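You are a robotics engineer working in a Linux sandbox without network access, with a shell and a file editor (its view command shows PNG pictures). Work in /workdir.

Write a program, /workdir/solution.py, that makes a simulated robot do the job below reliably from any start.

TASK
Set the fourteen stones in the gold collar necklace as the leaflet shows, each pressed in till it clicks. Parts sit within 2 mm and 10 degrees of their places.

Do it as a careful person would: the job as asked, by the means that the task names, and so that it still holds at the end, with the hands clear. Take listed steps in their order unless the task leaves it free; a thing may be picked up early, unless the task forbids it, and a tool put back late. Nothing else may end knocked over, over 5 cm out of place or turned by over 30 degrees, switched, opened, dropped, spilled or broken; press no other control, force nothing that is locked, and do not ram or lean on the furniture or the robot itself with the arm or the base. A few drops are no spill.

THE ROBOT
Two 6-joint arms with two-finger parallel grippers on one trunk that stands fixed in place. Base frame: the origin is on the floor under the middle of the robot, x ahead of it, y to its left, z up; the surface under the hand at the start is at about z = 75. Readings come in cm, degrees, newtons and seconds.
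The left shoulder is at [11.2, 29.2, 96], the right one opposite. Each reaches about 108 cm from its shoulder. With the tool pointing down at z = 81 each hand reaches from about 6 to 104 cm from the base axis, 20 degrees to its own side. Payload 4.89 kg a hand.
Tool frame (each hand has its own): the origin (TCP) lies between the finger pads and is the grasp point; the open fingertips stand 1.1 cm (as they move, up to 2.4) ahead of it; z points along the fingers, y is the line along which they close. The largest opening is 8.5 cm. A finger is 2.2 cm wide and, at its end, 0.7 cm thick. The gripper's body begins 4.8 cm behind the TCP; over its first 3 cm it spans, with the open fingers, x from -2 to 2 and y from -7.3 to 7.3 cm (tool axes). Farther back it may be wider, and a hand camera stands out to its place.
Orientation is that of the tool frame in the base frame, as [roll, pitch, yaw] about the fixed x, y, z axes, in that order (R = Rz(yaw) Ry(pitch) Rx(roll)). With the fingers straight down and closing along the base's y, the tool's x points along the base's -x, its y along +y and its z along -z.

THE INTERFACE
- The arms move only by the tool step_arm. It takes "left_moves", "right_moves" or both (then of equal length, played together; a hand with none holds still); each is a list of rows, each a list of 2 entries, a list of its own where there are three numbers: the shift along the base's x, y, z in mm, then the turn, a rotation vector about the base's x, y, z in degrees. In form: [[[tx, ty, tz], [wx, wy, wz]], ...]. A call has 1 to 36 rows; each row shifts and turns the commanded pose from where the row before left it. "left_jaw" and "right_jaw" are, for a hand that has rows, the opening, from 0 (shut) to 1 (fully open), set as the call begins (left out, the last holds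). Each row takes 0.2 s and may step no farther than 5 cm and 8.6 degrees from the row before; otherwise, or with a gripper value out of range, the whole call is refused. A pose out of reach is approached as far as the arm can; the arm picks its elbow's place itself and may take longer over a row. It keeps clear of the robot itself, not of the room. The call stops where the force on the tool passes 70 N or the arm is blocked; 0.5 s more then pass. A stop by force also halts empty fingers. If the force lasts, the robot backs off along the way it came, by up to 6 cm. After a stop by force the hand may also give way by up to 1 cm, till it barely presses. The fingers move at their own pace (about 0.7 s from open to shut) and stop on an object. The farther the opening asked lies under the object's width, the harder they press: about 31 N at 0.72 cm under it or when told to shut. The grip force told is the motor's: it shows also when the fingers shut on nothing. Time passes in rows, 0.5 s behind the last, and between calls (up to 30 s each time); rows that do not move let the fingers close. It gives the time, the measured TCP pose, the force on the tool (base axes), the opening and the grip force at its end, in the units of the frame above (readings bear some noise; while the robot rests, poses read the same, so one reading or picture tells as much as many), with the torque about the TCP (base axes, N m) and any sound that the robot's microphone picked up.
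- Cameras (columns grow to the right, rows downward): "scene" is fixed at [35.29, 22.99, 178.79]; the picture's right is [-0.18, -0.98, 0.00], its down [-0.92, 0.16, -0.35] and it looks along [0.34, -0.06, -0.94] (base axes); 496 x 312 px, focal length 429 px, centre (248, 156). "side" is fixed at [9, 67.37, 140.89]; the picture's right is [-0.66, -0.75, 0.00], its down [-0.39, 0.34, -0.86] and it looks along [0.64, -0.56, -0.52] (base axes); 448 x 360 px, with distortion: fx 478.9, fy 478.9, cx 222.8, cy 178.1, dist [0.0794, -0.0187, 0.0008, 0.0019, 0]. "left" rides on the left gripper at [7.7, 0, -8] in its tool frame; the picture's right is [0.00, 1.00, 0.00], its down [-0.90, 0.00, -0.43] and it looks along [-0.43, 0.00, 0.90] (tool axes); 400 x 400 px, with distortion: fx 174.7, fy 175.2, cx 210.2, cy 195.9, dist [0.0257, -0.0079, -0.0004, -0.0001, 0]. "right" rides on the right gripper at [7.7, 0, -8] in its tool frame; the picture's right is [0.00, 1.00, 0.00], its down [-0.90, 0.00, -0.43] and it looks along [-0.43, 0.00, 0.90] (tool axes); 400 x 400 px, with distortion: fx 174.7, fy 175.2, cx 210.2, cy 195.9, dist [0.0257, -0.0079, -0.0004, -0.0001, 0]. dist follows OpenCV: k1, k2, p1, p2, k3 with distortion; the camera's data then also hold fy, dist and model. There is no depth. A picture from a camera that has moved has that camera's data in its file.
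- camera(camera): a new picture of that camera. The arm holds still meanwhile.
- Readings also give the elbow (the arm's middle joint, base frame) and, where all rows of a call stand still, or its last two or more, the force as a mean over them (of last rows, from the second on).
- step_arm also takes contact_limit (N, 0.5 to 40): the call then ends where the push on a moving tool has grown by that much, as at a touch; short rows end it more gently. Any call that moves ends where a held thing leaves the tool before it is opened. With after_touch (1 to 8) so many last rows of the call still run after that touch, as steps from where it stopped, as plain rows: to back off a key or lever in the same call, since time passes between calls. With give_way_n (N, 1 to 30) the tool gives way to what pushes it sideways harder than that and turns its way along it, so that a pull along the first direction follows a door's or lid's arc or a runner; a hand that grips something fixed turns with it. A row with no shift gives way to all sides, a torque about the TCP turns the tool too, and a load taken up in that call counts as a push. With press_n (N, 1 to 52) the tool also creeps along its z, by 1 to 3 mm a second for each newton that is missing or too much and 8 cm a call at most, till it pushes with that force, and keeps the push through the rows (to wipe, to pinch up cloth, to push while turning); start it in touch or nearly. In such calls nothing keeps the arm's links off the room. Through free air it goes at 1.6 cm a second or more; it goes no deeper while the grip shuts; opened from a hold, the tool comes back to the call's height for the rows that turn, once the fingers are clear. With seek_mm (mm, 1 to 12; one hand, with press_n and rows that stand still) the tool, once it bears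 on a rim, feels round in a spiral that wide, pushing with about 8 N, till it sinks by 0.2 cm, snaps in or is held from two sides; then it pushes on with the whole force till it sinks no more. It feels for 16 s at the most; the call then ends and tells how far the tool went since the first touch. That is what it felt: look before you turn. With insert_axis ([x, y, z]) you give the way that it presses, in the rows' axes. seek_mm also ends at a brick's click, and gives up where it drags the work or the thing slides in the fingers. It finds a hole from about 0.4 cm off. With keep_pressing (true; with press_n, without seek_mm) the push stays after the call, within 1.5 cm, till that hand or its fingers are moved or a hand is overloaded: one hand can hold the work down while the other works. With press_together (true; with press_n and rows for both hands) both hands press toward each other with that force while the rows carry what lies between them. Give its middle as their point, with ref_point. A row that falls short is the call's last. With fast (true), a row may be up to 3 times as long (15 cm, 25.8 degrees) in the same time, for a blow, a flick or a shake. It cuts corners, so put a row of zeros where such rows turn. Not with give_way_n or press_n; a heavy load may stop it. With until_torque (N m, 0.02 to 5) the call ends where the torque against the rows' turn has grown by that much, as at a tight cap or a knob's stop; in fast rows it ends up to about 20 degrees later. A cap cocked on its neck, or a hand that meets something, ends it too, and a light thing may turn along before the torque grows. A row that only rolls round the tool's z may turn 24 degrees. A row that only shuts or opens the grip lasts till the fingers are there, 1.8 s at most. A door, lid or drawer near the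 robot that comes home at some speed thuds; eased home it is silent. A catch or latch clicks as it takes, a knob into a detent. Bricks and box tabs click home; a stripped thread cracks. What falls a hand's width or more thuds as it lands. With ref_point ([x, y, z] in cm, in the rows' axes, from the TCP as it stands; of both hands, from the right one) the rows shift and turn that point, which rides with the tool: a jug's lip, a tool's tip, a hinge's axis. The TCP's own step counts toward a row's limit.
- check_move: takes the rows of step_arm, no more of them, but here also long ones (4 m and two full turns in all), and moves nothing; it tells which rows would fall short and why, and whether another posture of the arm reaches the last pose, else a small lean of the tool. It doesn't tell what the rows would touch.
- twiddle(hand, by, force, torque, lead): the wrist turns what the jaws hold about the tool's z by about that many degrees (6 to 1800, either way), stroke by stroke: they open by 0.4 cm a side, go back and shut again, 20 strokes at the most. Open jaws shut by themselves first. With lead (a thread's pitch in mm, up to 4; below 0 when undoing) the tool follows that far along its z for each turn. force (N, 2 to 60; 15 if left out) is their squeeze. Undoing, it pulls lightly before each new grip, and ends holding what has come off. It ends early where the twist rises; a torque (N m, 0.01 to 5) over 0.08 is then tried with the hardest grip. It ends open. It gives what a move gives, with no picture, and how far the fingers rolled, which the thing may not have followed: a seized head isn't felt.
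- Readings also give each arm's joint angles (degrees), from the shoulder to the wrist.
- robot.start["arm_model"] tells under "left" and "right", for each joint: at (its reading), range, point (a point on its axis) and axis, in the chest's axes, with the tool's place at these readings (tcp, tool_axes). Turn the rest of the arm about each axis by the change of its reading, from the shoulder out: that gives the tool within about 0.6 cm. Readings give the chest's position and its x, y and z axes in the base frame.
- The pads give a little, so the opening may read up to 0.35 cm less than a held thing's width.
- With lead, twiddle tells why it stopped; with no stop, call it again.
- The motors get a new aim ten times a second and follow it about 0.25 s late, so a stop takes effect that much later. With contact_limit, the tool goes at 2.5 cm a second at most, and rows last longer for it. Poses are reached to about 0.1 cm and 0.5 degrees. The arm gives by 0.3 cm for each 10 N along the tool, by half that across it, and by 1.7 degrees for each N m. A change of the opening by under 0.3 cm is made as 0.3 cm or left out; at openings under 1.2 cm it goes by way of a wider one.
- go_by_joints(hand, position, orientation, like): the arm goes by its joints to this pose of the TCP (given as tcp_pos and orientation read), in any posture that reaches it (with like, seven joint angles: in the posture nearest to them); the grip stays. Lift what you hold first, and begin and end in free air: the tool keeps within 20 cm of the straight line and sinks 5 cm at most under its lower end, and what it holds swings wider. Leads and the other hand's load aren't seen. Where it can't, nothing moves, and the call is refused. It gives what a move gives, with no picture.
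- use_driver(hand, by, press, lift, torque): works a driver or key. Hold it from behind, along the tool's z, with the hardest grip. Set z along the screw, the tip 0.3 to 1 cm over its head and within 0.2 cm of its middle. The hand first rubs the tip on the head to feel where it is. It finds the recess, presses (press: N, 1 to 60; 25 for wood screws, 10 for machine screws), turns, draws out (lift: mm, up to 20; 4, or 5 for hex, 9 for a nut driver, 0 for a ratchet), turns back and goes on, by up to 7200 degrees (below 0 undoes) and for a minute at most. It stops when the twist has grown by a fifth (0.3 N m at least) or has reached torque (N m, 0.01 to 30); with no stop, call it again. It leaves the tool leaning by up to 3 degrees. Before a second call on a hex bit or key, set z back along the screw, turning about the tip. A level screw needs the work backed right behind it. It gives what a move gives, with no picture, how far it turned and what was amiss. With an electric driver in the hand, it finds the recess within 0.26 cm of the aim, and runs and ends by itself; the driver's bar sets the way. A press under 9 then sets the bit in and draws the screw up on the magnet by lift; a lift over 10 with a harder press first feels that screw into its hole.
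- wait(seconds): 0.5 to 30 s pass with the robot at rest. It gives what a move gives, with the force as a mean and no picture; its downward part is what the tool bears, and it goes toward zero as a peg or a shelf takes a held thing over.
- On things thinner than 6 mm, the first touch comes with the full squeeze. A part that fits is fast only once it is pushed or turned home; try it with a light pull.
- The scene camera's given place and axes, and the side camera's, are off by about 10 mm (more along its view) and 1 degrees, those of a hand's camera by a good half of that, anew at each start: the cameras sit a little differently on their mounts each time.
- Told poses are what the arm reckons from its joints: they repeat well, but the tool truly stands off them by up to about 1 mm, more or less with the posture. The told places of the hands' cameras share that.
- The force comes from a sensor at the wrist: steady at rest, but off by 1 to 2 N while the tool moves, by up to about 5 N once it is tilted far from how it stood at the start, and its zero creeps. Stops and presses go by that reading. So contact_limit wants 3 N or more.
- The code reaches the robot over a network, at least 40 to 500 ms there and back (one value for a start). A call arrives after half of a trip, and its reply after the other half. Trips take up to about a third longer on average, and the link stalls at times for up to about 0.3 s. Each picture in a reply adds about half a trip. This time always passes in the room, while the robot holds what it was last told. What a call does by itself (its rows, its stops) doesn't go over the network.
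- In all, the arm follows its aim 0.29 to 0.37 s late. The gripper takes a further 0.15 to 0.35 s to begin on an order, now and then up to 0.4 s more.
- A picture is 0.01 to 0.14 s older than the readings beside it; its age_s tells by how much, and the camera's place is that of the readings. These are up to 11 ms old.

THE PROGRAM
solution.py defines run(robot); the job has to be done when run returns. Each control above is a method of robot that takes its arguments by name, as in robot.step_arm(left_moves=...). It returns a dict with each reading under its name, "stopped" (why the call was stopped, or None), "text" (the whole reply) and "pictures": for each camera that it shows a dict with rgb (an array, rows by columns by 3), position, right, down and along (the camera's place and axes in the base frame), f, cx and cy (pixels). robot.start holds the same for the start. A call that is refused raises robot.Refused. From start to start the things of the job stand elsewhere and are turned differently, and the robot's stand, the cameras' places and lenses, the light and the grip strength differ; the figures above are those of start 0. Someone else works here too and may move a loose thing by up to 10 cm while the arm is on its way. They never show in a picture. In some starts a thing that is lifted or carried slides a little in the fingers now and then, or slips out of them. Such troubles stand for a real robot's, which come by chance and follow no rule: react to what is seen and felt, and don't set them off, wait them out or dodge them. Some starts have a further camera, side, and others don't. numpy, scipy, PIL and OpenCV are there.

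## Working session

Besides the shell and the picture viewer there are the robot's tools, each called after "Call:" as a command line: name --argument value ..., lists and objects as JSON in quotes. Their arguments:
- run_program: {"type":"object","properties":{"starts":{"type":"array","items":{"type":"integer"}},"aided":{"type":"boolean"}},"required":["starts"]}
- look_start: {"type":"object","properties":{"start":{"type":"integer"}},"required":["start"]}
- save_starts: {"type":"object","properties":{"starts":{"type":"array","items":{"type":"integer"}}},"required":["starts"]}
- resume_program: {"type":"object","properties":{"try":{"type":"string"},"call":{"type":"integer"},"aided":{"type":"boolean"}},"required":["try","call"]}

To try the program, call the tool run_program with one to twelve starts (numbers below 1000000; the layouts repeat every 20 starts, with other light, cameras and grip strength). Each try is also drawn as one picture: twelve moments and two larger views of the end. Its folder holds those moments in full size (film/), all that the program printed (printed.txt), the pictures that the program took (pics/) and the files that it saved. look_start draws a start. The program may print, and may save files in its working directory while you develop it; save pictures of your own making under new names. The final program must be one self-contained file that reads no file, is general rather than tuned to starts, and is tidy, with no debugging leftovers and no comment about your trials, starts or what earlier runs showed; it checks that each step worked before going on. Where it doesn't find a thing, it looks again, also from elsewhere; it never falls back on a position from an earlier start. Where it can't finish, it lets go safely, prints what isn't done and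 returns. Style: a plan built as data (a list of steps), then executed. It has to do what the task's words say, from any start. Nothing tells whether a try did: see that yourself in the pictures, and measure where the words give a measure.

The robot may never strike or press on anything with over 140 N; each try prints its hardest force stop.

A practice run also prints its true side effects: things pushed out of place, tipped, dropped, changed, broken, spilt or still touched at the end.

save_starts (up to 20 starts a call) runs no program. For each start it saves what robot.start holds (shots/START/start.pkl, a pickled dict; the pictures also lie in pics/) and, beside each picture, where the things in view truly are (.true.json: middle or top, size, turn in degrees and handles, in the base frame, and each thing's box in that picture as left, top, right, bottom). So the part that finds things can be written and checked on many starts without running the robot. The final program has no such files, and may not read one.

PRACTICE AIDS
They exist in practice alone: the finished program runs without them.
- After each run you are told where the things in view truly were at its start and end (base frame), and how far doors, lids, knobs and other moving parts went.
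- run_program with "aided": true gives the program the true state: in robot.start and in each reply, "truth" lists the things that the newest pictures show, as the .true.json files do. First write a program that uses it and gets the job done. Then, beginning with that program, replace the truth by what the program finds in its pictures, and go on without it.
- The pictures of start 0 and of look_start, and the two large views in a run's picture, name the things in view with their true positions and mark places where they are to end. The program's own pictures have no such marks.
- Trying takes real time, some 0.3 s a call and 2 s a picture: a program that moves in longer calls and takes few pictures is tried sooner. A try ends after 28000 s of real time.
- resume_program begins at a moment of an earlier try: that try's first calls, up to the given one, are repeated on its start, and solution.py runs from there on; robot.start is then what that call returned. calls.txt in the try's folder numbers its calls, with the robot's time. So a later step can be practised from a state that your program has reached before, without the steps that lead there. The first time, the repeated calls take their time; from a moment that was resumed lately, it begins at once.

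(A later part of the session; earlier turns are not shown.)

Call:
run_program --starts '[2,3,4,5]' --aided true

```text
start 2: the program ran to its end; ended at 490 s after 259 calls; force stops 0; side effects: none; picture: runs/007_start2/film.png
truly, at the start (base frame, cm): purple oblong stone middle [66.7, -27.5, 78.1], turned -79.0 degrees; pink round stone middle [71.7, 3.5, 78.1], turned -109.0 degrees; pink round stone middle [71.7, -27.5, 78.1], turned -95.0 degrees; teal square stone middle [61.7, 3.5, 78.1], turned -57.0 degrees; teal square stone middle [56.7, -27.5, 78.1], turned -62.0 degrees; yellow round stone middle [70.2, -33.0, 78.1], turned -66.0 degrees; yellow round stone middle [66.7, 3.5, 78.1], turned -98.0 degrees; teal teardrop stone middle [59.2, 9.0, 78.1], turned -90.0 degrees; purple oval stone middle [59.2, -33.0, 78.1], turned -78.0 degrees; purple oval stone middle [70.2, 9.0, 78.1], turned -121.0 degrees; pink teardrop stone middle [56.7, 3.5, 78.1], turned -86.0 degrees; pink teardrop stone middle [64.7, -33.0, 78.1], turned -106.0 degrees; teal oval stone middle [64.7, 9.0, 78.1], turned -63.0 degrees; teal oval stone middle [61.7, -27.5, 78.1], turned -121.0 degrees; necklace frame middle [64.3, -12.0, 77.8], turned -90.0 degrees; necklace board middle [64.2, -12.0, 76.7], turned -90.0 degrees
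truly, at the end (base frame, cm): purple oblong stone middle [60.5, -12.0, 78.3], turned -91.0 degrees; pink round stone middle [61.2, -8.4, 78.3], turned -120.0 degrees; pink round stone middle [61.2, -15.6, 78.3], turned -91.0 degrees; teal square stone middle [63.3, -5.5, 78.3], turned 0.0 degrees; teal square stone middle [63.3, -18.5, 78.3], turned 180.0 degrees; yellow round stone middle [66.3, -20.0, 78.3], turned 179.0 degrees; yellow round stone middle [66.3, -4.0, 78.3], turned 1.0 degrees; teal teardrop stone middle [56.6, -12.0, 78.3], turned -92.0 degrees; purple oval stone middle [57.1, -15.6, 78.3], turned -94.0 degrees; purple oval stone middle [57.1, -8.4, 78.3], turned -89.0 degrees; pink teardrop stone middle [58.7, -5.2, 78.3], turned -91.0 degrees; pink teardrop stone middle [58.7, -18.8, 78.3], turned -90.0 degrees; teal oval stone middle [61.2, -2.6, 78.3], turned -90.0 degrees; teal oval stone middle [61.2, -21.4, 78.3], turned -90.0 degrees; flower brooch middle [59.0, 48.0, 75.4], turned -180.0 degrees; order slip middle [59.5, 37.0, 75.0], turned -90.0 degrees
truly, parts that move: label printer power button slides from 0 (shut) to 2 (open) mm: -0 at the start, -0 to -0 on the way, -0 at the end
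[]

start 3: the program ran to its end; ended at 407 s after 216 calls; force stops 0; side effects: none; picture: runs/007_start3/film.png
truly, at the start (base frame, cm): purple oblong stone middle [61.7, -22.5, 78.1], turned -79.0 degrees; pink round stone middle [66.7, 8.5, 78.1], turned -109.0 degrees; pink round stone middle [66.7, -22.5, 78.1], turned -95.0 degrees; teal square stone middle [56.7, 8.5, 78.1], turned -57.0 degrees; teal square stone middle [51.7, -22.5, 78.1], turned -62.0 degrees; yellow round stone middle [65.2, -28.0, 78.1], turned -66.0 degrees; yellow round stone middle [61.7, 8.5, 78.1], turned -98.0 degrees; teal teardrop stone middle [54.2, 14.0, 78.1], turned -91.0 degrees; purple oval stone middle [54.2, -28.0, 78.1], turned -78.0 degrees; purple oval stone middle [65.2, 14.0, 78.1], turned -121.0 degrees; pink teardrop stone middle [51.7, 8.5, 78.1], turned -86.0 degrees; pink teardrop stone middle [59.7, -28.0, 78.1], turned -106.0 degrees; teal oval stone middle [59.7, 14.0, 78.1], turned -63.0 degrees; teal oval stone middle [56.7, -22.5, 78.1], turned -121.0 degrees; necklace leaflet middle [82.8, -28.3, 93.5], turned -90.0 degrees; label printer print button middle [81.9, -8.8, 83.7], slid to -0.0 (shut 0.0, open 0.2)
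truly, at the end (base frame, cm): purple oblong stone middle [61.7, -22.5, 78.1], turned -79.0 degrees; pink round stone middle [56.2, -3.4, 78.3], turned -121.0 degrees; pink round stone middle [56.2, -10.6, 78.3], turned -90.0 degrees; teal square stone middle [58.3, -0.5, 78.3], turned 0.0 degrees; teal square stone middle [58.3, -13.5, 78.3], turned 180.0 degrees; yellow round stone middle [70.6, -21.0, 78.0], turned -17.0 degrees; yellow round stone middle [61.5, 10.3, 78.1], turned 113.0 degrees; teal teardrop stone middle [51.6, -7.0, 78.3], turned -92.0 degrees; purple oval stone middle [52.1, -10.6, 78.3], turned -91.0 degrees; purple oval stone middle [53.5, 0.0, 78.3], turned 92.0 degrees; pink teardrop stone middle [51.7, 8.5, 78.1], turned -86.0 degrees; pink teardrop stone middle [53.6, 0.1, 79.3], turned -92.0 degrees; teal oval stone middle [56.2, 2.4, 78.3], turned -89.0 degrees; teal oval stone middle [56.2, -16.4, 78.3], turned -91.0 degrees; order slip middle [54.5, 42.0, 75.0], turned -90.0 degrees; padded mailer middle [58.0, -42.0, 75.7], turned -88.0 degrees
truly, parts that move: label printer print button slides from 0 (shut) to 2 (open) mm: -0 at the start, -0 to -0 on the way, -0 at the end; label printer power button slides from 0 (shut) to 2 (open) mm: -0 at the start, -0 to -0 on the way, -0 at the end
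['middle purple oblong stone', 'left yellow round stone', 'right yellow round stone', 'left purple oval stone', 'left pink teardrop stone', 'right pink teardrop stone']

start 4: the program ran to its end; ended at 434 s after 246 calls; force stops 0; side effects: none; picture: runs/007_start4/film.png
truly, at the start (base frame, cm): purple oblong stone middle [61.7, -7.5, 78.1], turned -79.0 degrees; pink round stone middle [66.7, 23.5, 78.1], turned -109.0 degrees; pink round stone middle [66.7, -7.5, 78.1], turned -95.0 degrees; teal square stone middle [56.7, 23.5, 78.1], turned -57.0 degrees; teal square stone middle [51.7, -7.5, 78.1], turned -62.0 degrees; yellow round stone middle [65.2, -13.0, 78.1], turned -66.0 degrees; yellow round stone middle [61.7, 23.5, 78.1], turned -98.0 degrees; teal teardrop stone middle [54.2, 29.0, 78.1], turned -91.0 degrees; purple oval stone middle [54.2, -13.0, 78.1], turned -78.0 degrees; purple oval stone middle [65.2, 29.0, 78.1], turned -121.0 degrees; pink teardrop stone middle [51.7, 23.5, 78.1], turned -86.0 degrees; pink teardrop stone middle [59.7, -13.0, 78.1], turned -106.0 degrees; teal oval stone middle [59.7, 29.0, 78.1], turned -63.0 degrees; teal oval stone middle [56.7, -7.5, 78.1], turned -121.0 degrees; thank you card middle [60.0, 42.5, 75.0], turned -94.0 degrees; order slip middle [54.5, 57.0, 75.0], turned -90.0 degrees
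truly, at the end (base frame, cm): purple oblong stone middle [55.5, 8.0, 78.3], turned -89.0 degrees; pink round stone middle [56.2, 11.6, 78.3], turned -120.0 degrees; pink round stone middle [56.2, 4.4, 78.3], turned -91.0 degrees; teal square stone middle [58.3, 14.4, 78.3], turned 0.0 degrees; teal square stone middle [50.9, -13.4, 78.1], turned 29.0 degrees; yellow round stone middle [61.3, 0.0, 78.3], turned -180.0 degrees; yellow round stone middle [61.3, 16.0, 78.4], turned -1.0 degrees; teal teardrop stone middle [51.6, 8.0, 78.3], turned -92.0 degrees; purple oval stone middle [52.1, 4.4, 78.3], turned -93.0 degrees; purple oval stone middle [52.1, 11.6, 78.3], turned -90.0 degrees; pink teardrop stone middle [53.7, 14.8, 78.3], turned -90.0 degrees; pink teardrop stone middle [53.7, 1.2, 78.3], turned -90.0 degrees; teal oval stone middle [56.2, 17.4, 78.3], turned -89.0 degrees; teal oval stone middle [56.2, -1.4, 78.3], turned -92.0 degrees; scarf middle [41.4, -49.4, 77.3], its own corners [[38.5, -52.1, 75.5], [33.5, -58.0, 79.7], [34.7, -40.8, 75.0], [44.9, -39.1, 75.0]], 23% lying open; bracelet sleeve middle [59.6, -41.5, 75.6], turned -90.0 degrees
truly, parts that move: label printer power button slides from 0 (shut) to 2 (open) mm: -0 at the start, -0 to -0 on the way, -0 at the end
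['left yellow round stone', 'right teal square stone']

start 5: the program ran to its end; ended at 523 s after 257 calls; force stops 0; side effects: none; picture: runs/007_start5/film.png
truly, at the start (base frame, cm): purple oblong stone middle [76.7, -22.5, 78.1], turned -79.0 degrees; pink round stone middle [81.7, 8.5, 78.1], turned -109.0 degrees; pink round stone middle [81.7, -22.5, 78.1], turned -95.0 degrees; teal square stone middle [71.7, 8.5, 78.1], turned -57.0 degrees; teal square stone middle [66.7, -22.5, 78.1], turned -62.0 degrees; yellow round stone middle [80.2, -28.0, 78.1], turned -66.0 degrees; yellow round stone middle [76.7, 8.5, 78.1], turned -98.0 degrees; teal teardrop stone middle [69.2, 14.0, 78.1], turned -91.0 degrees; purple oval stone middle [69.2, -28.0, 78.1], turned -78.0 degrees; purple oval stone middle [80.2, 14.0, 78.1], turned -121.0 degrees; pink teardrop stone middle [66.7, 8.5, 78.1], turned -86.0 degrees; pink teardrop stone middle [74.7, -28.0, 78.1], turned -106.0 degrees; teal oval stone middle [74.7, 14.0, 78.1], turned -63.0 degrees; teal oval stone middle [71.7, -22.5, 78.1], turned -121.0 degrees; thank you card middle [75.0, 27.5, 75.0], turned -94.0 degrees; order slip middle [69.5, 42.0, 75.0], turned -90.0 degrees
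truly, at the end (base frame, cm): purple oblong stone middle [70.5, -7.0, 78.3], turned -90.0 degrees; pink round stone middle [71.2, -3.4, 78.3], turned -119.0 degrees; pink round stone middle [71.2, -10.6, 78.3], turned -90.0 degrees; teal square stone middle [73.3, -0.6, 78.3], turned 0.0 degrees; teal square stone middle [73.3, -13.5, 78.3], turned 180.0 degrees; yellow round stone middle [76.3, -15.0, 78.3], turned 177.0 degrees; yellow round stone middle [76.3, 1.0, 78.3], turned 0.0 degrees; teal teardrop stone middle [66.6, -7.0, 78.3], turned -90.0 degrees; purple oval stone middle [67.1, -10.6, 78.3], turned -90.0 degrees; purple oval stone middle [67.1, -3.4, 78.3], turned -89.0 degrees; pink teardrop stone middle [68.7, -0.2, 78.3], turned -90.0 degrees; pink teardrop stone middle [68.7, -13.8, 78.3], turned -91.0 degrees; teal oval stone middle [71.2, 2.4, 78.3], turned -90.0 degrees; teal oval stone middle [71.2, -16.4, 78.3], turned -92.0 degrees; scarf middle [56.4, -64.4, 77.3], its own corners [[53.5, -67.1, 75.5], [48.5, -73.0, 79.7], [49.7, -55.8, 75.0], [59.8, -54.1, 75.0]], 23% lying open; order slip middle [69.5, 42.0, 75.0], turned -90.0 degrees
truly, parts that move: label printer power button slides from 0 (shut) to 2 (open) mm: -0 at the start, -0 to -0 on the way, -0 at the end
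[]
```

```bash
cd /workdir; ls; ls runs; wc -l src/*; cat src/a_model.py src/b_vision.py
```

```text
V.pkl
ba.py
ba1.pkl
ba1.py
ba2.py
hs.py
lg.py
lib0.py
mk.sh
mont.py
pics
runs
sf.py
shots
solution.py
src
start0
t1.py
t2.py
t3.py
tt.py
v
vis.py
002_start0
003_start0
004_start0
005_start0
006_start1
007_start2
007_start3
007_start4
007_start5
  190 src/a_model.py
  277 src/b_vision.py
  111 src/c_hand.py
  216 src/d_job.py
   32 src/z_dev.py
  826 total
"""Sets the fourteen stones in the collar necklace, in the order of its leaflet.

Lengths are in cm, angles in degrees, forces in newtons. The necklace's own axes have their origin on
the board under the middle of the neck ring, with x toward the nape and z up.
"""
from dataclasses import dataclass
from itertools import combinations, permutations

import cv2
import numpy as np
from scipy import ndimage
from scipy.optimize import least_squares
from scipy.spatial import ConvexHull
from scipy.spatial.transform import Rotation

# ---------------------------------------------------------------- the kit

INNER, OUTER = (7.3, 8.2), (11.2, 11.6)     # half axes of the ellipses that the two rows of cups lie on
NECK_RING, NECK_FORM = (5.6, 6.6), (5.35, 6.35)

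# The leaflet's steps as (stone, row, angle along the row). Its step 1 is the bare frame on the board.
LEAFLET = [
    [("pink round", INNER, -26), ("purple oblong", INNER, 0), ("pink round", INNER, 26)],
    [("yellow round", INNER, 78), ("teal square", INNER, 52),
     ("yellow round", INNER, -78), ("teal square", INNER, -52)],
    [("purple oval", OUTER, -18), ("purple oval", OUTER, 18), ("teal teardrop", OUTER, 0)],
    [("teal oval", OUTER, 54), ("pink teardrop", OUTER, 36),
     ("teal oval", OUTER, -54), ("pink teardrop", OUTER, -36)],
]
HUES = {"pink": (303, 358), "purple": (250, 298), "teal": (155, 200), "yellow": (37, 70)}

TABLE_Z, BOARD_THICKNESS = 75.0, 2.6
BOARD = np.array([(7.4, 25), (-14.6, 25), (-14.6, -25), (7.4, -25)])
# Heights over the board. A stone's foot rests at CATCH_Z in its cup, and at SEAT_Z once it has clicked.
PEARL_Z, RIM_Z, CATCH_Z, SEAT_Z, FORM_Z = 0.3, 0.48, 0.3, 0.17, 0.8
GIRDLE_HEIGHT, STONE_HEIGHT, TABLE_SCALE = 0.7, 1.0, 0.6

UP = np.array([0.0, 0.0, 1.0])


def turn(axis, degrees):
    return Rotation.from_euler(axis, degrees, degrees=True).as_matrix()


def rotvec_matrix(degrees):
    return Rotation.from_rotvec(degrees, degrees=True).as_matrix()


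def wrap(angle, period=360.0):
    return (angle + period / 2) % period - period / 2


def circle(count):
    angles = np.arange(count) * 2 * np.pi / count
    return np.c_[np.cos(angles), np.sin(angles)]


def at_height(points, z):
    return np.c_[points, np.full(len(points), z)]


def on_row(row, angle, z=0.0):
    return np.array([-row[0] * np.cos(np.radians(angle)), row[1] * np.sin(np.radians(angle)), z])


def gap(a, b):
    """Distance between two points as seen from above."""
    return float(np.hypot(a[0] - b[0], a[1] - b[1]))


def hull(points):
    return points[cv2.convexHull(points.astype(np.float32), returnPoints=False).ravel()]


def outside(polygon, points):
    """How far each point lies outside a convex, anticlockwise polygon (below 0: inside)."""
    sides = np.roll(polygon, -1, 0) - polygon
    normals = np.c_[sides[:, 1], -sides[:, 0]] / (np.linalg.norm(sides, axis=1)[:, None] + 1e-12)
    return (points @ normals.T - (normals * polygon).sum(1)).max(-1)


@dataclass(eq=False)
class Pose:
    pos: np.ndarray
    rot: np.ndarray

    def __call__(self, points):
        return np.asarray(points, float) @ self.rot.T + self.pos

    def __mul__(self, other):
        return Pose(self(other.pos), self.rot @ other.rot)

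    def inverse(self):
        return Pose(-self.pos @ self.rot, self.rot.T)

    def raised(self, height):
        return Pose(self.pos + height * UP, self.rot)

    def nudged(self, change):
        """Shifted by change[:3] and turned about its own origin by the rotation vector change[3:6]."""
        return Pose(self.pos + change[:3], rotvec_matrix(change[3:6]) @ self.rot)

    @property
    def yaw(self):
        return float(np.degrees(np.arctan2(-self.rot[0, 1], self.rot[1, 1])))

    @property
    def tilt(self):
        return float(np.degrees(np.arccos(np.clip(self.rot[2, 2], -1, 1))))


def level(pos, yaw=0.0):
    return Pose(np.array(pos, float), turn("z", yaw))


def prism(outline, bottom, top):
    return np.vstack([at_height(outline, bottom), at_height(outline, top)])


class Cut:
    """A stone's shape: a prism with a bevelled crown. Its origin is the middle of its foot."""

    def __init__(self, outline, period, grip_yaws, waist=0.0):
        self.outline = hull(np.array(outline, float))
        self.period = period                # the turn after which it looks the same
        self.grip_yaws = grip_yaws          # the hand's turns at which the pads meet it squarely
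        self.waist = waist                  # where along its length it is widest
        self.corners = np.vstack([prism(self.outline, 0, GIRDLE_HEIGHT),
                                  at_height(self.outline * TABLE_SCALE, STONE_HEIGHT)])


def cut_corner_outline(x, y, corner):
    return [(a * i, b * j) for a, b in ((x, y - corner), (x - corner, y)) for i in (1, -1) for j in (1, -1)]


TEARDROP_SIDE = [(1.3, 0), (0.85, 0.4), (0.25, 0.77), (-0.35, 0.95), (-0.82, 0.82), (-1.17, 0.48), (-1.3, 0)]
CUTS = {
    "round": Cut(circle(12) * 0.9, 30, range(15, 360, 30)),
    "oval": Cut(circle(12) * (1.2, 0.8), 180, (-10, 10, 170, 190)),
    "square": Cut(cut_corner_outline(0.8, 0.8, 0.22), 90, range(0, 360, 90)),
    "oblong": Cut(cut_corner_outline(1.25, 0.9, 0.37), 180, range(0, 360, 90)),
    "teardrop": Cut([(x, y * j) for x, y in TEARDROP_SIDE for j in (1, -1)], 360, (0, 180), waist=-0.3),
}
KINDS = sorted({kind for step in LEAFLET for kind, _, _ in step})
PEARLS = np.array([on_row(row, pitch * k, PEARL_Z)
                   for row, pitch in ((INNER, 26), (OUTER, 18)) for k in np.arange(-2.5, 3)])
MIDDLE = PEARLS.mean(0)


def colour_of(kind):
    return kind.split()[0]


def cut_of(kind):
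    return CUTS[kind.split()[1]]


@dataclass(eq=False)
class Cup:
    kind: str
    place: np.ndarray                       # in the necklace's axes
    done: bool = False

    @property
    def corners(self):
        outline = cut_of(self.kind).outline
        return prism(outline * (1 + 0.21 / np.abs(outline).max(0)), 0, RIM_Z) + self.place

    def __str__(self):
        return f"{('right', 'middle', 'left')[int(np.sign(self.place[1])) + 1]} {self.kind} stone"


@dataclass(eq=False)
class Stone:
    kind: str
    pose: Pose
    misfit: float = 0.0                     # pixels between its model's outline and the one seen

    @property
    def centre(self):
        return self.pose(UP * STONE_HEIGHT / 2)

    @property
    def corners(self):
        return self.pose(cut_of(self.kind).corners)


class Trouble(Exception):
    """A step did not work."""


# ---------------------------------------------------------------- seeing

class View:
    """A picture, balanced on its grey parts, with the camera that took it."""

    def __init__(self, picture):
        axes = np.array([picture["right"], picture["down"], picture["along"]], float).T
        self.told = Pose(np.array(picture["position"], float), Rotation.from_matrix(axes).as_matrix())
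        self.pose = self.told
        self.focal = np.array([picture["f"], picture.get("fy", picture["f"])], float)
        self.centre = np.array([picture["cx"], picture["cy"]], float)
        self.dist = np.array(picture.get("dist", np.zeros(5)), float)
        rgb = np.asarray(picture["rgb"], np.float32)
        grey = rgb[(np.ptp(rgb, axis=2) < 0.22 * rgb.max(2)) & (rgb.min(2) > 50) & (rgb.max(2) < 170)]
        cast = np.median(grey / grey.mean(1, keepdims=True), 0) if len(grey) > 500 else np.ones(3)
        self.rgb = (rgb / cast).astype(np.float32)
        self.size = np.array(rgb.shape[1::-1])

    def project(self, points, pose=None):
        pose = pose or self.pose
        local = (points - pose.pos) @ pose.rot
        x, y = np.moveaxis(local[..., :2] / np.maximum(local[..., 2:], 0.1), -1, 0)
        k1, k2, p1, p2 = self.dist[:4]
        r2 = np.minimum(x * x + y * y, 4.0)
        gain = 1 + k1 * r2 + k2 * r2 * r2 + 2 * p1 * np.clip(y, -2, 2) + 2 * p2 * np.clip(x, -2, 2)
        return np.stack([x * gain + p2 * r2, y * gain + p1 * r2], -1) * self.focal + self.centre

    def rays(self, pixels):
        flat = (np.reshape(pixels, (-1, 1, 2)) - self.centre) / self.focal
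        rays = at_height(cv2.undistortPoints(flat, np.eye(3), self.dist).reshape(-1, 2), 1.0)
        return rays @ self.pose.rot.T / np.linalg.norm(rays, axis=1)[:, None]

    def on_plane(self, pixels, z):
        rays = self.rays(pixels)
        return self.pose.pos + rays * ((z - self.pose.pos[2]) / np.minimum(rays[:, 2:], -1e-3))

    def shows(self, pixels, margin=3):
        return np.all((pixels >= margin) & (pixels < self.size - 1 - margin), -1)

    def scale_at(self, point):
        """Pixels to the cm."""
        return self.focal[0] / max((point - self.pose.pos) @ self.pose.rot[:, 2], 1.0)

    def from_above(self, image, middle, reach, cell):
        """The image as a map of the level square round a point, and the place of each of its cells."""
        steps = np.arange(-reach, reach + cell / 2, cell)
        places = np.stack(np.meshgrid(steps, steps, [0.0], indexing="ij"), -1)[:, :, 0] + middle
        return sample(image, self.project(places)), places

    def mask(self, colour):
        hue, saturation, value = cv2.split(cv2.cvtColor(self.rgb, cv2.COLOR_RGB2HSV))
        return (hue > HUES[colour][0]) & (hue < HUES[colour][1]) & ((saturation - 0.12) * value > 17)


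def sample(image, pixels):
    pixels = pixels.astype(np.float32)
    return cv2.remap(image, pixels[..., 0], pixels[..., 1], cv2.INTER_CUBIC, borderMode=cv2.BORDER_REPLICATE)


def peak_offset(before, peak, after):
    return np.clip(0.5 * (before - after) / np.minimum(before - 2 * peak + after, -1e-6), -1, 1)


def spot_necklace(view, cups, board_z):
    """The best match for the pattern of gold cups in a wide view, as (score up to 1, rough pose)."""
    cell, half = 0.3, 46
    red, green, blue = cv2.split(view.rgb)
    gold = np.clip((np.minimum(red, green) - blue) / (green + 20), 0, 0.5)
    middle = view.on_plane(view.centre, board_z + RIM_Z)[0]
    chart, places = view.from_above(gold, middle, 54, cell)
    chart[~view.shows(view.project(places), 0)] = 0.2
    best = (-1.0, None)
    for yaw in range(-180, 180, 6):
        masks = []
        for shapes in ([cup.corners for cup in cups], [np.vstack([cup.corners for cup in cups])]):
            masks.append(np.zeros((2 * half + 1, 2 * half + 1), np.float32))
            for shape in shapes:
                cells = hull(((shape - MIDDLE) @ turn("z", yaw).T)[:, 1::-1]) / cell + half
                cv2.fillConvexPoly(masks[-1], np.round(cells * 8).astype(np.int32), 1.0, shift=3)
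        inner = cv2.erode(masks[0], np.ones((3, 3)))
        around = cv2.dilate(masks[1], np.ones((9, 9))) - masks[0]
        score = 2 * cv2.filter2D(chart, -1, inner / inner.sum() - around / around.sum())
        if score.max() > best[0]:
            place = places[np.unravel_index(score.argmax(), score.shape)] - turn("z", yaw) @ MIDDLE
            best = (float(score.max()), level([place[0], place[1], board_z], yaw))
    return best


def white_dots(view, middle):
    """The places of the small white dots that lie round a point, at its height."""
    cell = 0.06
    chart, places = view.from_above(np.ascontiguousarray(view.rgb.min(2)), middle, 13, cell)
    smooth = cv2.GaussianBlur(chart, (0, 0), 0.13 / cell)
    blob = smooth - cv2.GaussianBlur(chart, (0, 0), 0.29 / cell)
    ring = cv2.circle(np.zeros((19, 19), np.uint8), (9, 9), 9, 1)
    contrast = smooth - cv2.dilate(smooth, ring)
    peaks = (blob == ndimage.maximum_filter(blob, 9)) & (blob > 14) & (contrast > 8)
    peaks &= view.shows(view.project(places), 5)
    cells = sorted(np.argwhere(peaks[1:-1, 1:-1]) + 1, key=lambda c: -blob[c[0], c[1]])[:28]
    return np.array([places[i, j] + cell * np.array([peak_offset(*blob[i - 1:i + 2, j]),
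                                                     peak_offset(*blob[i, j - 1:j + 2]), 0])
                     for i, j in cells]).reshape(-1, 3)


def match_pearls(view, guess, shift, twist, stretch):
    """Which pearls the view shows and at which pixels, with the necklace within these bounds of a guess."""
    dots = white_dots(view, guess(MIDDLE))
    seen, model = dots[:, :2] @ [1, 1j], guess(PEARLS)[:, :2] @ [1, 1j]
    nothing = np.zeros(0, int), np.zeros((0, 2))
    if len(seen) < 3:
        return nothing
    a, b = np.array(list(combinations(model, 2))).T
    p, q = np.array(list(permutations(seen, 2))).T
    factor = (q - p)[:, None] / (b - a)
    middle = p[:, None] + factor * (model.mean() - a)
    likely = ((np.abs(np.abs(factor) - 1) < stretch) & (np.abs(np.angle(factor, deg=True)) < twist)
              & (np.abs(middle - model.mean()) < shift))
    if not likely.any():
        return nothing
    moved = middle[likely][:, None] + factor[likely][:, None] * (model - model.mean())
    errors = np.abs(moved[:, :, None] - seen)
    errors = errors[np.minimum(errors.min(2), 0.25).sum(1).argmin()]
    found = np.flatnonzero(errors.min(1) < 0.2)
    return found, view.project(dots[errors.argmin(1)[found]])


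def fit_necklace(view, guess, found, pixels):
    """The necklace's pose from the pearls of one view, and how many of them agree with it."""
    def errors(change):
        pose = guess.nudged(np.r_[change[:3], 0, 0, change[3]])
        return np.r_[(view.project(pose(PEARLS[found])) - pixels).ravel(), change[2] * 8]
    fit = least_squares(errors, np.zeros(4), loss="soft_l1", f_scale=0.3)
    fit = least_squares(errors, fit.x, loss="cauchy", f_scale=0.4)
    agreeing = int((np.linalg.norm(fit.fun[:-1].reshape(-1, 2), axis=1) < 1.0).sum())
    return guess.nudged(np.r_[fit.x[:3], 0, 0, fit.x[3]]), agreeing


def fit_mount(sightings, guess):
    """How a hand's camera truly sits and where the necklace lies, from the pearls in several views."""
    def unpack(change):
        return level([0, 0, 0]).nudged(change[:6]), guess.nudged(np.r_[change[6:9], 0, 0, change[9]])

    def errors(change):
        mount, necklace = unpack(change)
        return np.concatenate([(view.project(necklace(PEARLS[found]), view.told * mount) - pixels).ravel()
                               for view, found, pixels in sightings] + [change[:6] * 0.4])
    fit = least_squares(errors, np.zeros(10), loss="soft_l1", f_scale=0.5)
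    return *unpack(fit.x), float(np.median(np.abs(fit.fun[:-6])))


def along_outline(polygon):
    """Evenly spaced points round a convex outline, and the outward directions there."""
    closed = np.vstack([polygon, polygon[:1]])
    run = np.r_[0, np.cumsum(np.linalg.norm(np.diff(closed, axis=0), axis=1))]
    marks = np.linspace(0, run[-1], 72, endpoint=False)
    points = np.c_[np.interp(marks, run, closed[:, 0]), np.interp(marks, run, closed[:, 1])]
    along = np.roll(points, -2, 0) - np.roll(points, 2, 0)
    return points, np.c_[along[:, 1], -along[:, 0]] / (np.linalg.norm(along, axis=1)[:, None] + 1e-9)


def trace_edge(view, polygon, reach=2.25, colour=None):
    """Points of the sharpest edge near a convex outline; with a colour, of the edge where that ends."""
    points, normals = along_outline(polygon)
    step = 0.25
    offsets = np.arange(-reach - 1, reach + 1.01, step)
    colours = sample(view.rgb, points[:, None] + normals[:, None] * offsets[:, None])
    if colour:
        tint = np.sqrt(np.maximum(colours, 1)) @ np.exp(1j * np.radians([0, 120, 240] - np.mean(HUES[colour])))
        slope = -ndimage.gaussian_filter1d(tint.real - 0.4 * np.abs(tint.imag), 2.0, axis=1, order=1)
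    else:
        slope = ndimage.gaussian_filter1d(colours, 1.5, axis=1, order=1)
        slope = np.linalg.norm(slope - 0.5 * slope.mean(2, keepdims=True), axis=2)
    i, j = np.arange(len(points)), slope[:, 4:-4].argmax(1) + 4
    best = offsets[j] + step * peak_offset(slope[i, j - 1], slope[i, j], slope[i, j + 1])
    return points + normals * best[:, None]


def outlines(view, colour, z):
    """The outlines of the patches of a colour that have about a stone's size at this height."""
    mask = cv2.morphologyEx(view.mask(colour).astype(np.uint8), cv2.MORPH_OPEN, np.ones((3, 3), np.uint8))
    found = []
    for contour in cv2.findContours(mask, cv2.RETR_LIST, cv2.CHAIN_APPROX_NONE)[0]:
        polygon = hull(contour[:, 0].astype(float))
        if cv2.contourArea(contour, True) > -30 or not view.shows(polygon, 2).all():
            continue
        steepness = -view.rays(polygon.mean(0))[0, 2]
        area = cv2.contourArea(view.on_plane(polygon, z)[:, :2].astype(np.float32)) * steepness
        if steepness > 0.45 and 0.8 < area < 7:
            found.append(trace_edge(view, polygon))
    return found


def middle_of(outline):
    return (outline.min(0) + outline.max(0)) / 2


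def refine_stone(kind, pose, sightings, freedom):
    """Fits a stone to its outlines. freedom is how far each of its six coordinates may be off."""
    free = np.flatnonzero(freedom)
    scale = np.eye(6)[free] * np.array(freedom)

    def errors(change):
        corners = pose.nudged(change @ scale)(cut_of(kind).corners)
        return np.concatenate([outside(hull(view.project(corners)), outline)
                               for view, outline in sightings])

    def cost(change):
        error = errors(change)
        return np.r_[np.sign(error) * 0.5 * np.sqrt(np.log1p((error / 0.5) ** 2)), 0.7 * change]
    change = least_squares(cost, np.zeros(len(free)), max_nfev=30, ftol=1e-5).x
    return Stone(kind, pose.nudged(change @ scale), float(np.minimum(np.abs(errors(change)), 3).mean()))


def fit_stone(kind, centre, sightings, turns, freedom, tries=2):
    """The best fit of a stone to its outlines, beginning from the most likely of the given turns."""
    corners = cut_of(kind).corners - UP * STONE_HEIGHT / 2
    directions = circle(24)
    centred = np.eye(24) - directions @ np.linalg.pinv(directions)
    cost = 0
    for view, outline in sightings:
        extents = (view.project(corners @ turns.transpose(0, 2, 1) + centre) @ directions.T).max(1)
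        cost = cost + np.abs((extents - (outline @ directions.T).max(0)) @ centred).mean(1)
    fits = [refine_stone(kind, Pose(centre - turns[i][:, 2] * STONE_HEIGHT / 2, turns[i]), sightings, freedom)
            for i in np.argsort(cost)[:tries]]
    best = min(fits, key=lambda stone: stone.misfit)
    return retrace(best, [view for view, _ in sightings], freedom)


def retrace(stone, views, freedom, **how):
    """Fits a stone anew to the edges round its model, which brings in the facets that glare or lie dark."""
    sightings = [(view, trace_edge(view, hull(view.project(stone.corners)), **how)) for view in views]
    return refine_stone(stone.kind, stone.pose, sightings, freedom)


def fit_upright(kind, centre, sightings, rise=0.03):
    period = cut_of(kind).period
    turns = turn("z", np.arange(0, period, 5.0)[:, None] - period / 2)
    return fit_stone(kind, centre, sightings, turns, [1, 1, rise, 0, 0, 60])


def stones_in(view, colour, z):
    """Each patch of a colour as (the upright stone at this height that fits it best, its outline)."""
    found = []
    for outline in outlines(view, colour, z):
        centre = view.on_plane(middle_of(outline), z + STONE_HEIGHT / 2)[0]
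        fits = [fit_upright(kind, centre, [(view, outline)]) for kind in KINDS if colour_of(kind) == colour]
        found.append((min(fits, key=lambda stone: stone.misfit), outline))
    return found


def fit_held(view, stone):
    """Shifts a stone's model to where it shows between the fingers.

    The pads shade its sides and its far facet glares, so those edges are free to fall short.
    """
    for reach in (6.0, 3.5, 3.0):
        polygon = hull(view.project(stone.corners))
        normals = along_outline(polygon)[1]
        offsets = outside(polygon, trace_edge(view, polygon, reach, colour_of(stone.kind)))
        terms = np.c_[normals, normals[:, 0] ** 4, np.maximum(normals[:, 1], 0)]
        fit = least_squares(lambda x: np.r_[terms @ x - offsets, 0.5 * (x[2:] + 1)], np.zeros(4),
                            loss="soft_l1", f_scale=0.4)
        centre = view.on_plane(view.project(stone.centre) + fit.x[:2], stone.centre[2])[0]
        misfit = float(np.abs(fit.fun).mean())
        stone = Stone(stone.kind, Pose(stone.pose.pos + centre - stone.centre, stone.pose.rot), misfit)
    note("short", fit.x[2:])
    return stone


def crossing(sightings):
    """The point nearest to the lines of sight to the middles of some outlines."""
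    rays = [view.rays(middle_of(outline))[0] for view, outline in sightings]
    across = [np.eye(3) - np.outer(ray, ray) for ray in rays]
    places = [flat @ view.pose.pos for flat, (view, _) in zip(across, sightings)]
    return np.linalg.lstsq(np.vstack(across), np.concatenate(places), rcond=None)[0]
```

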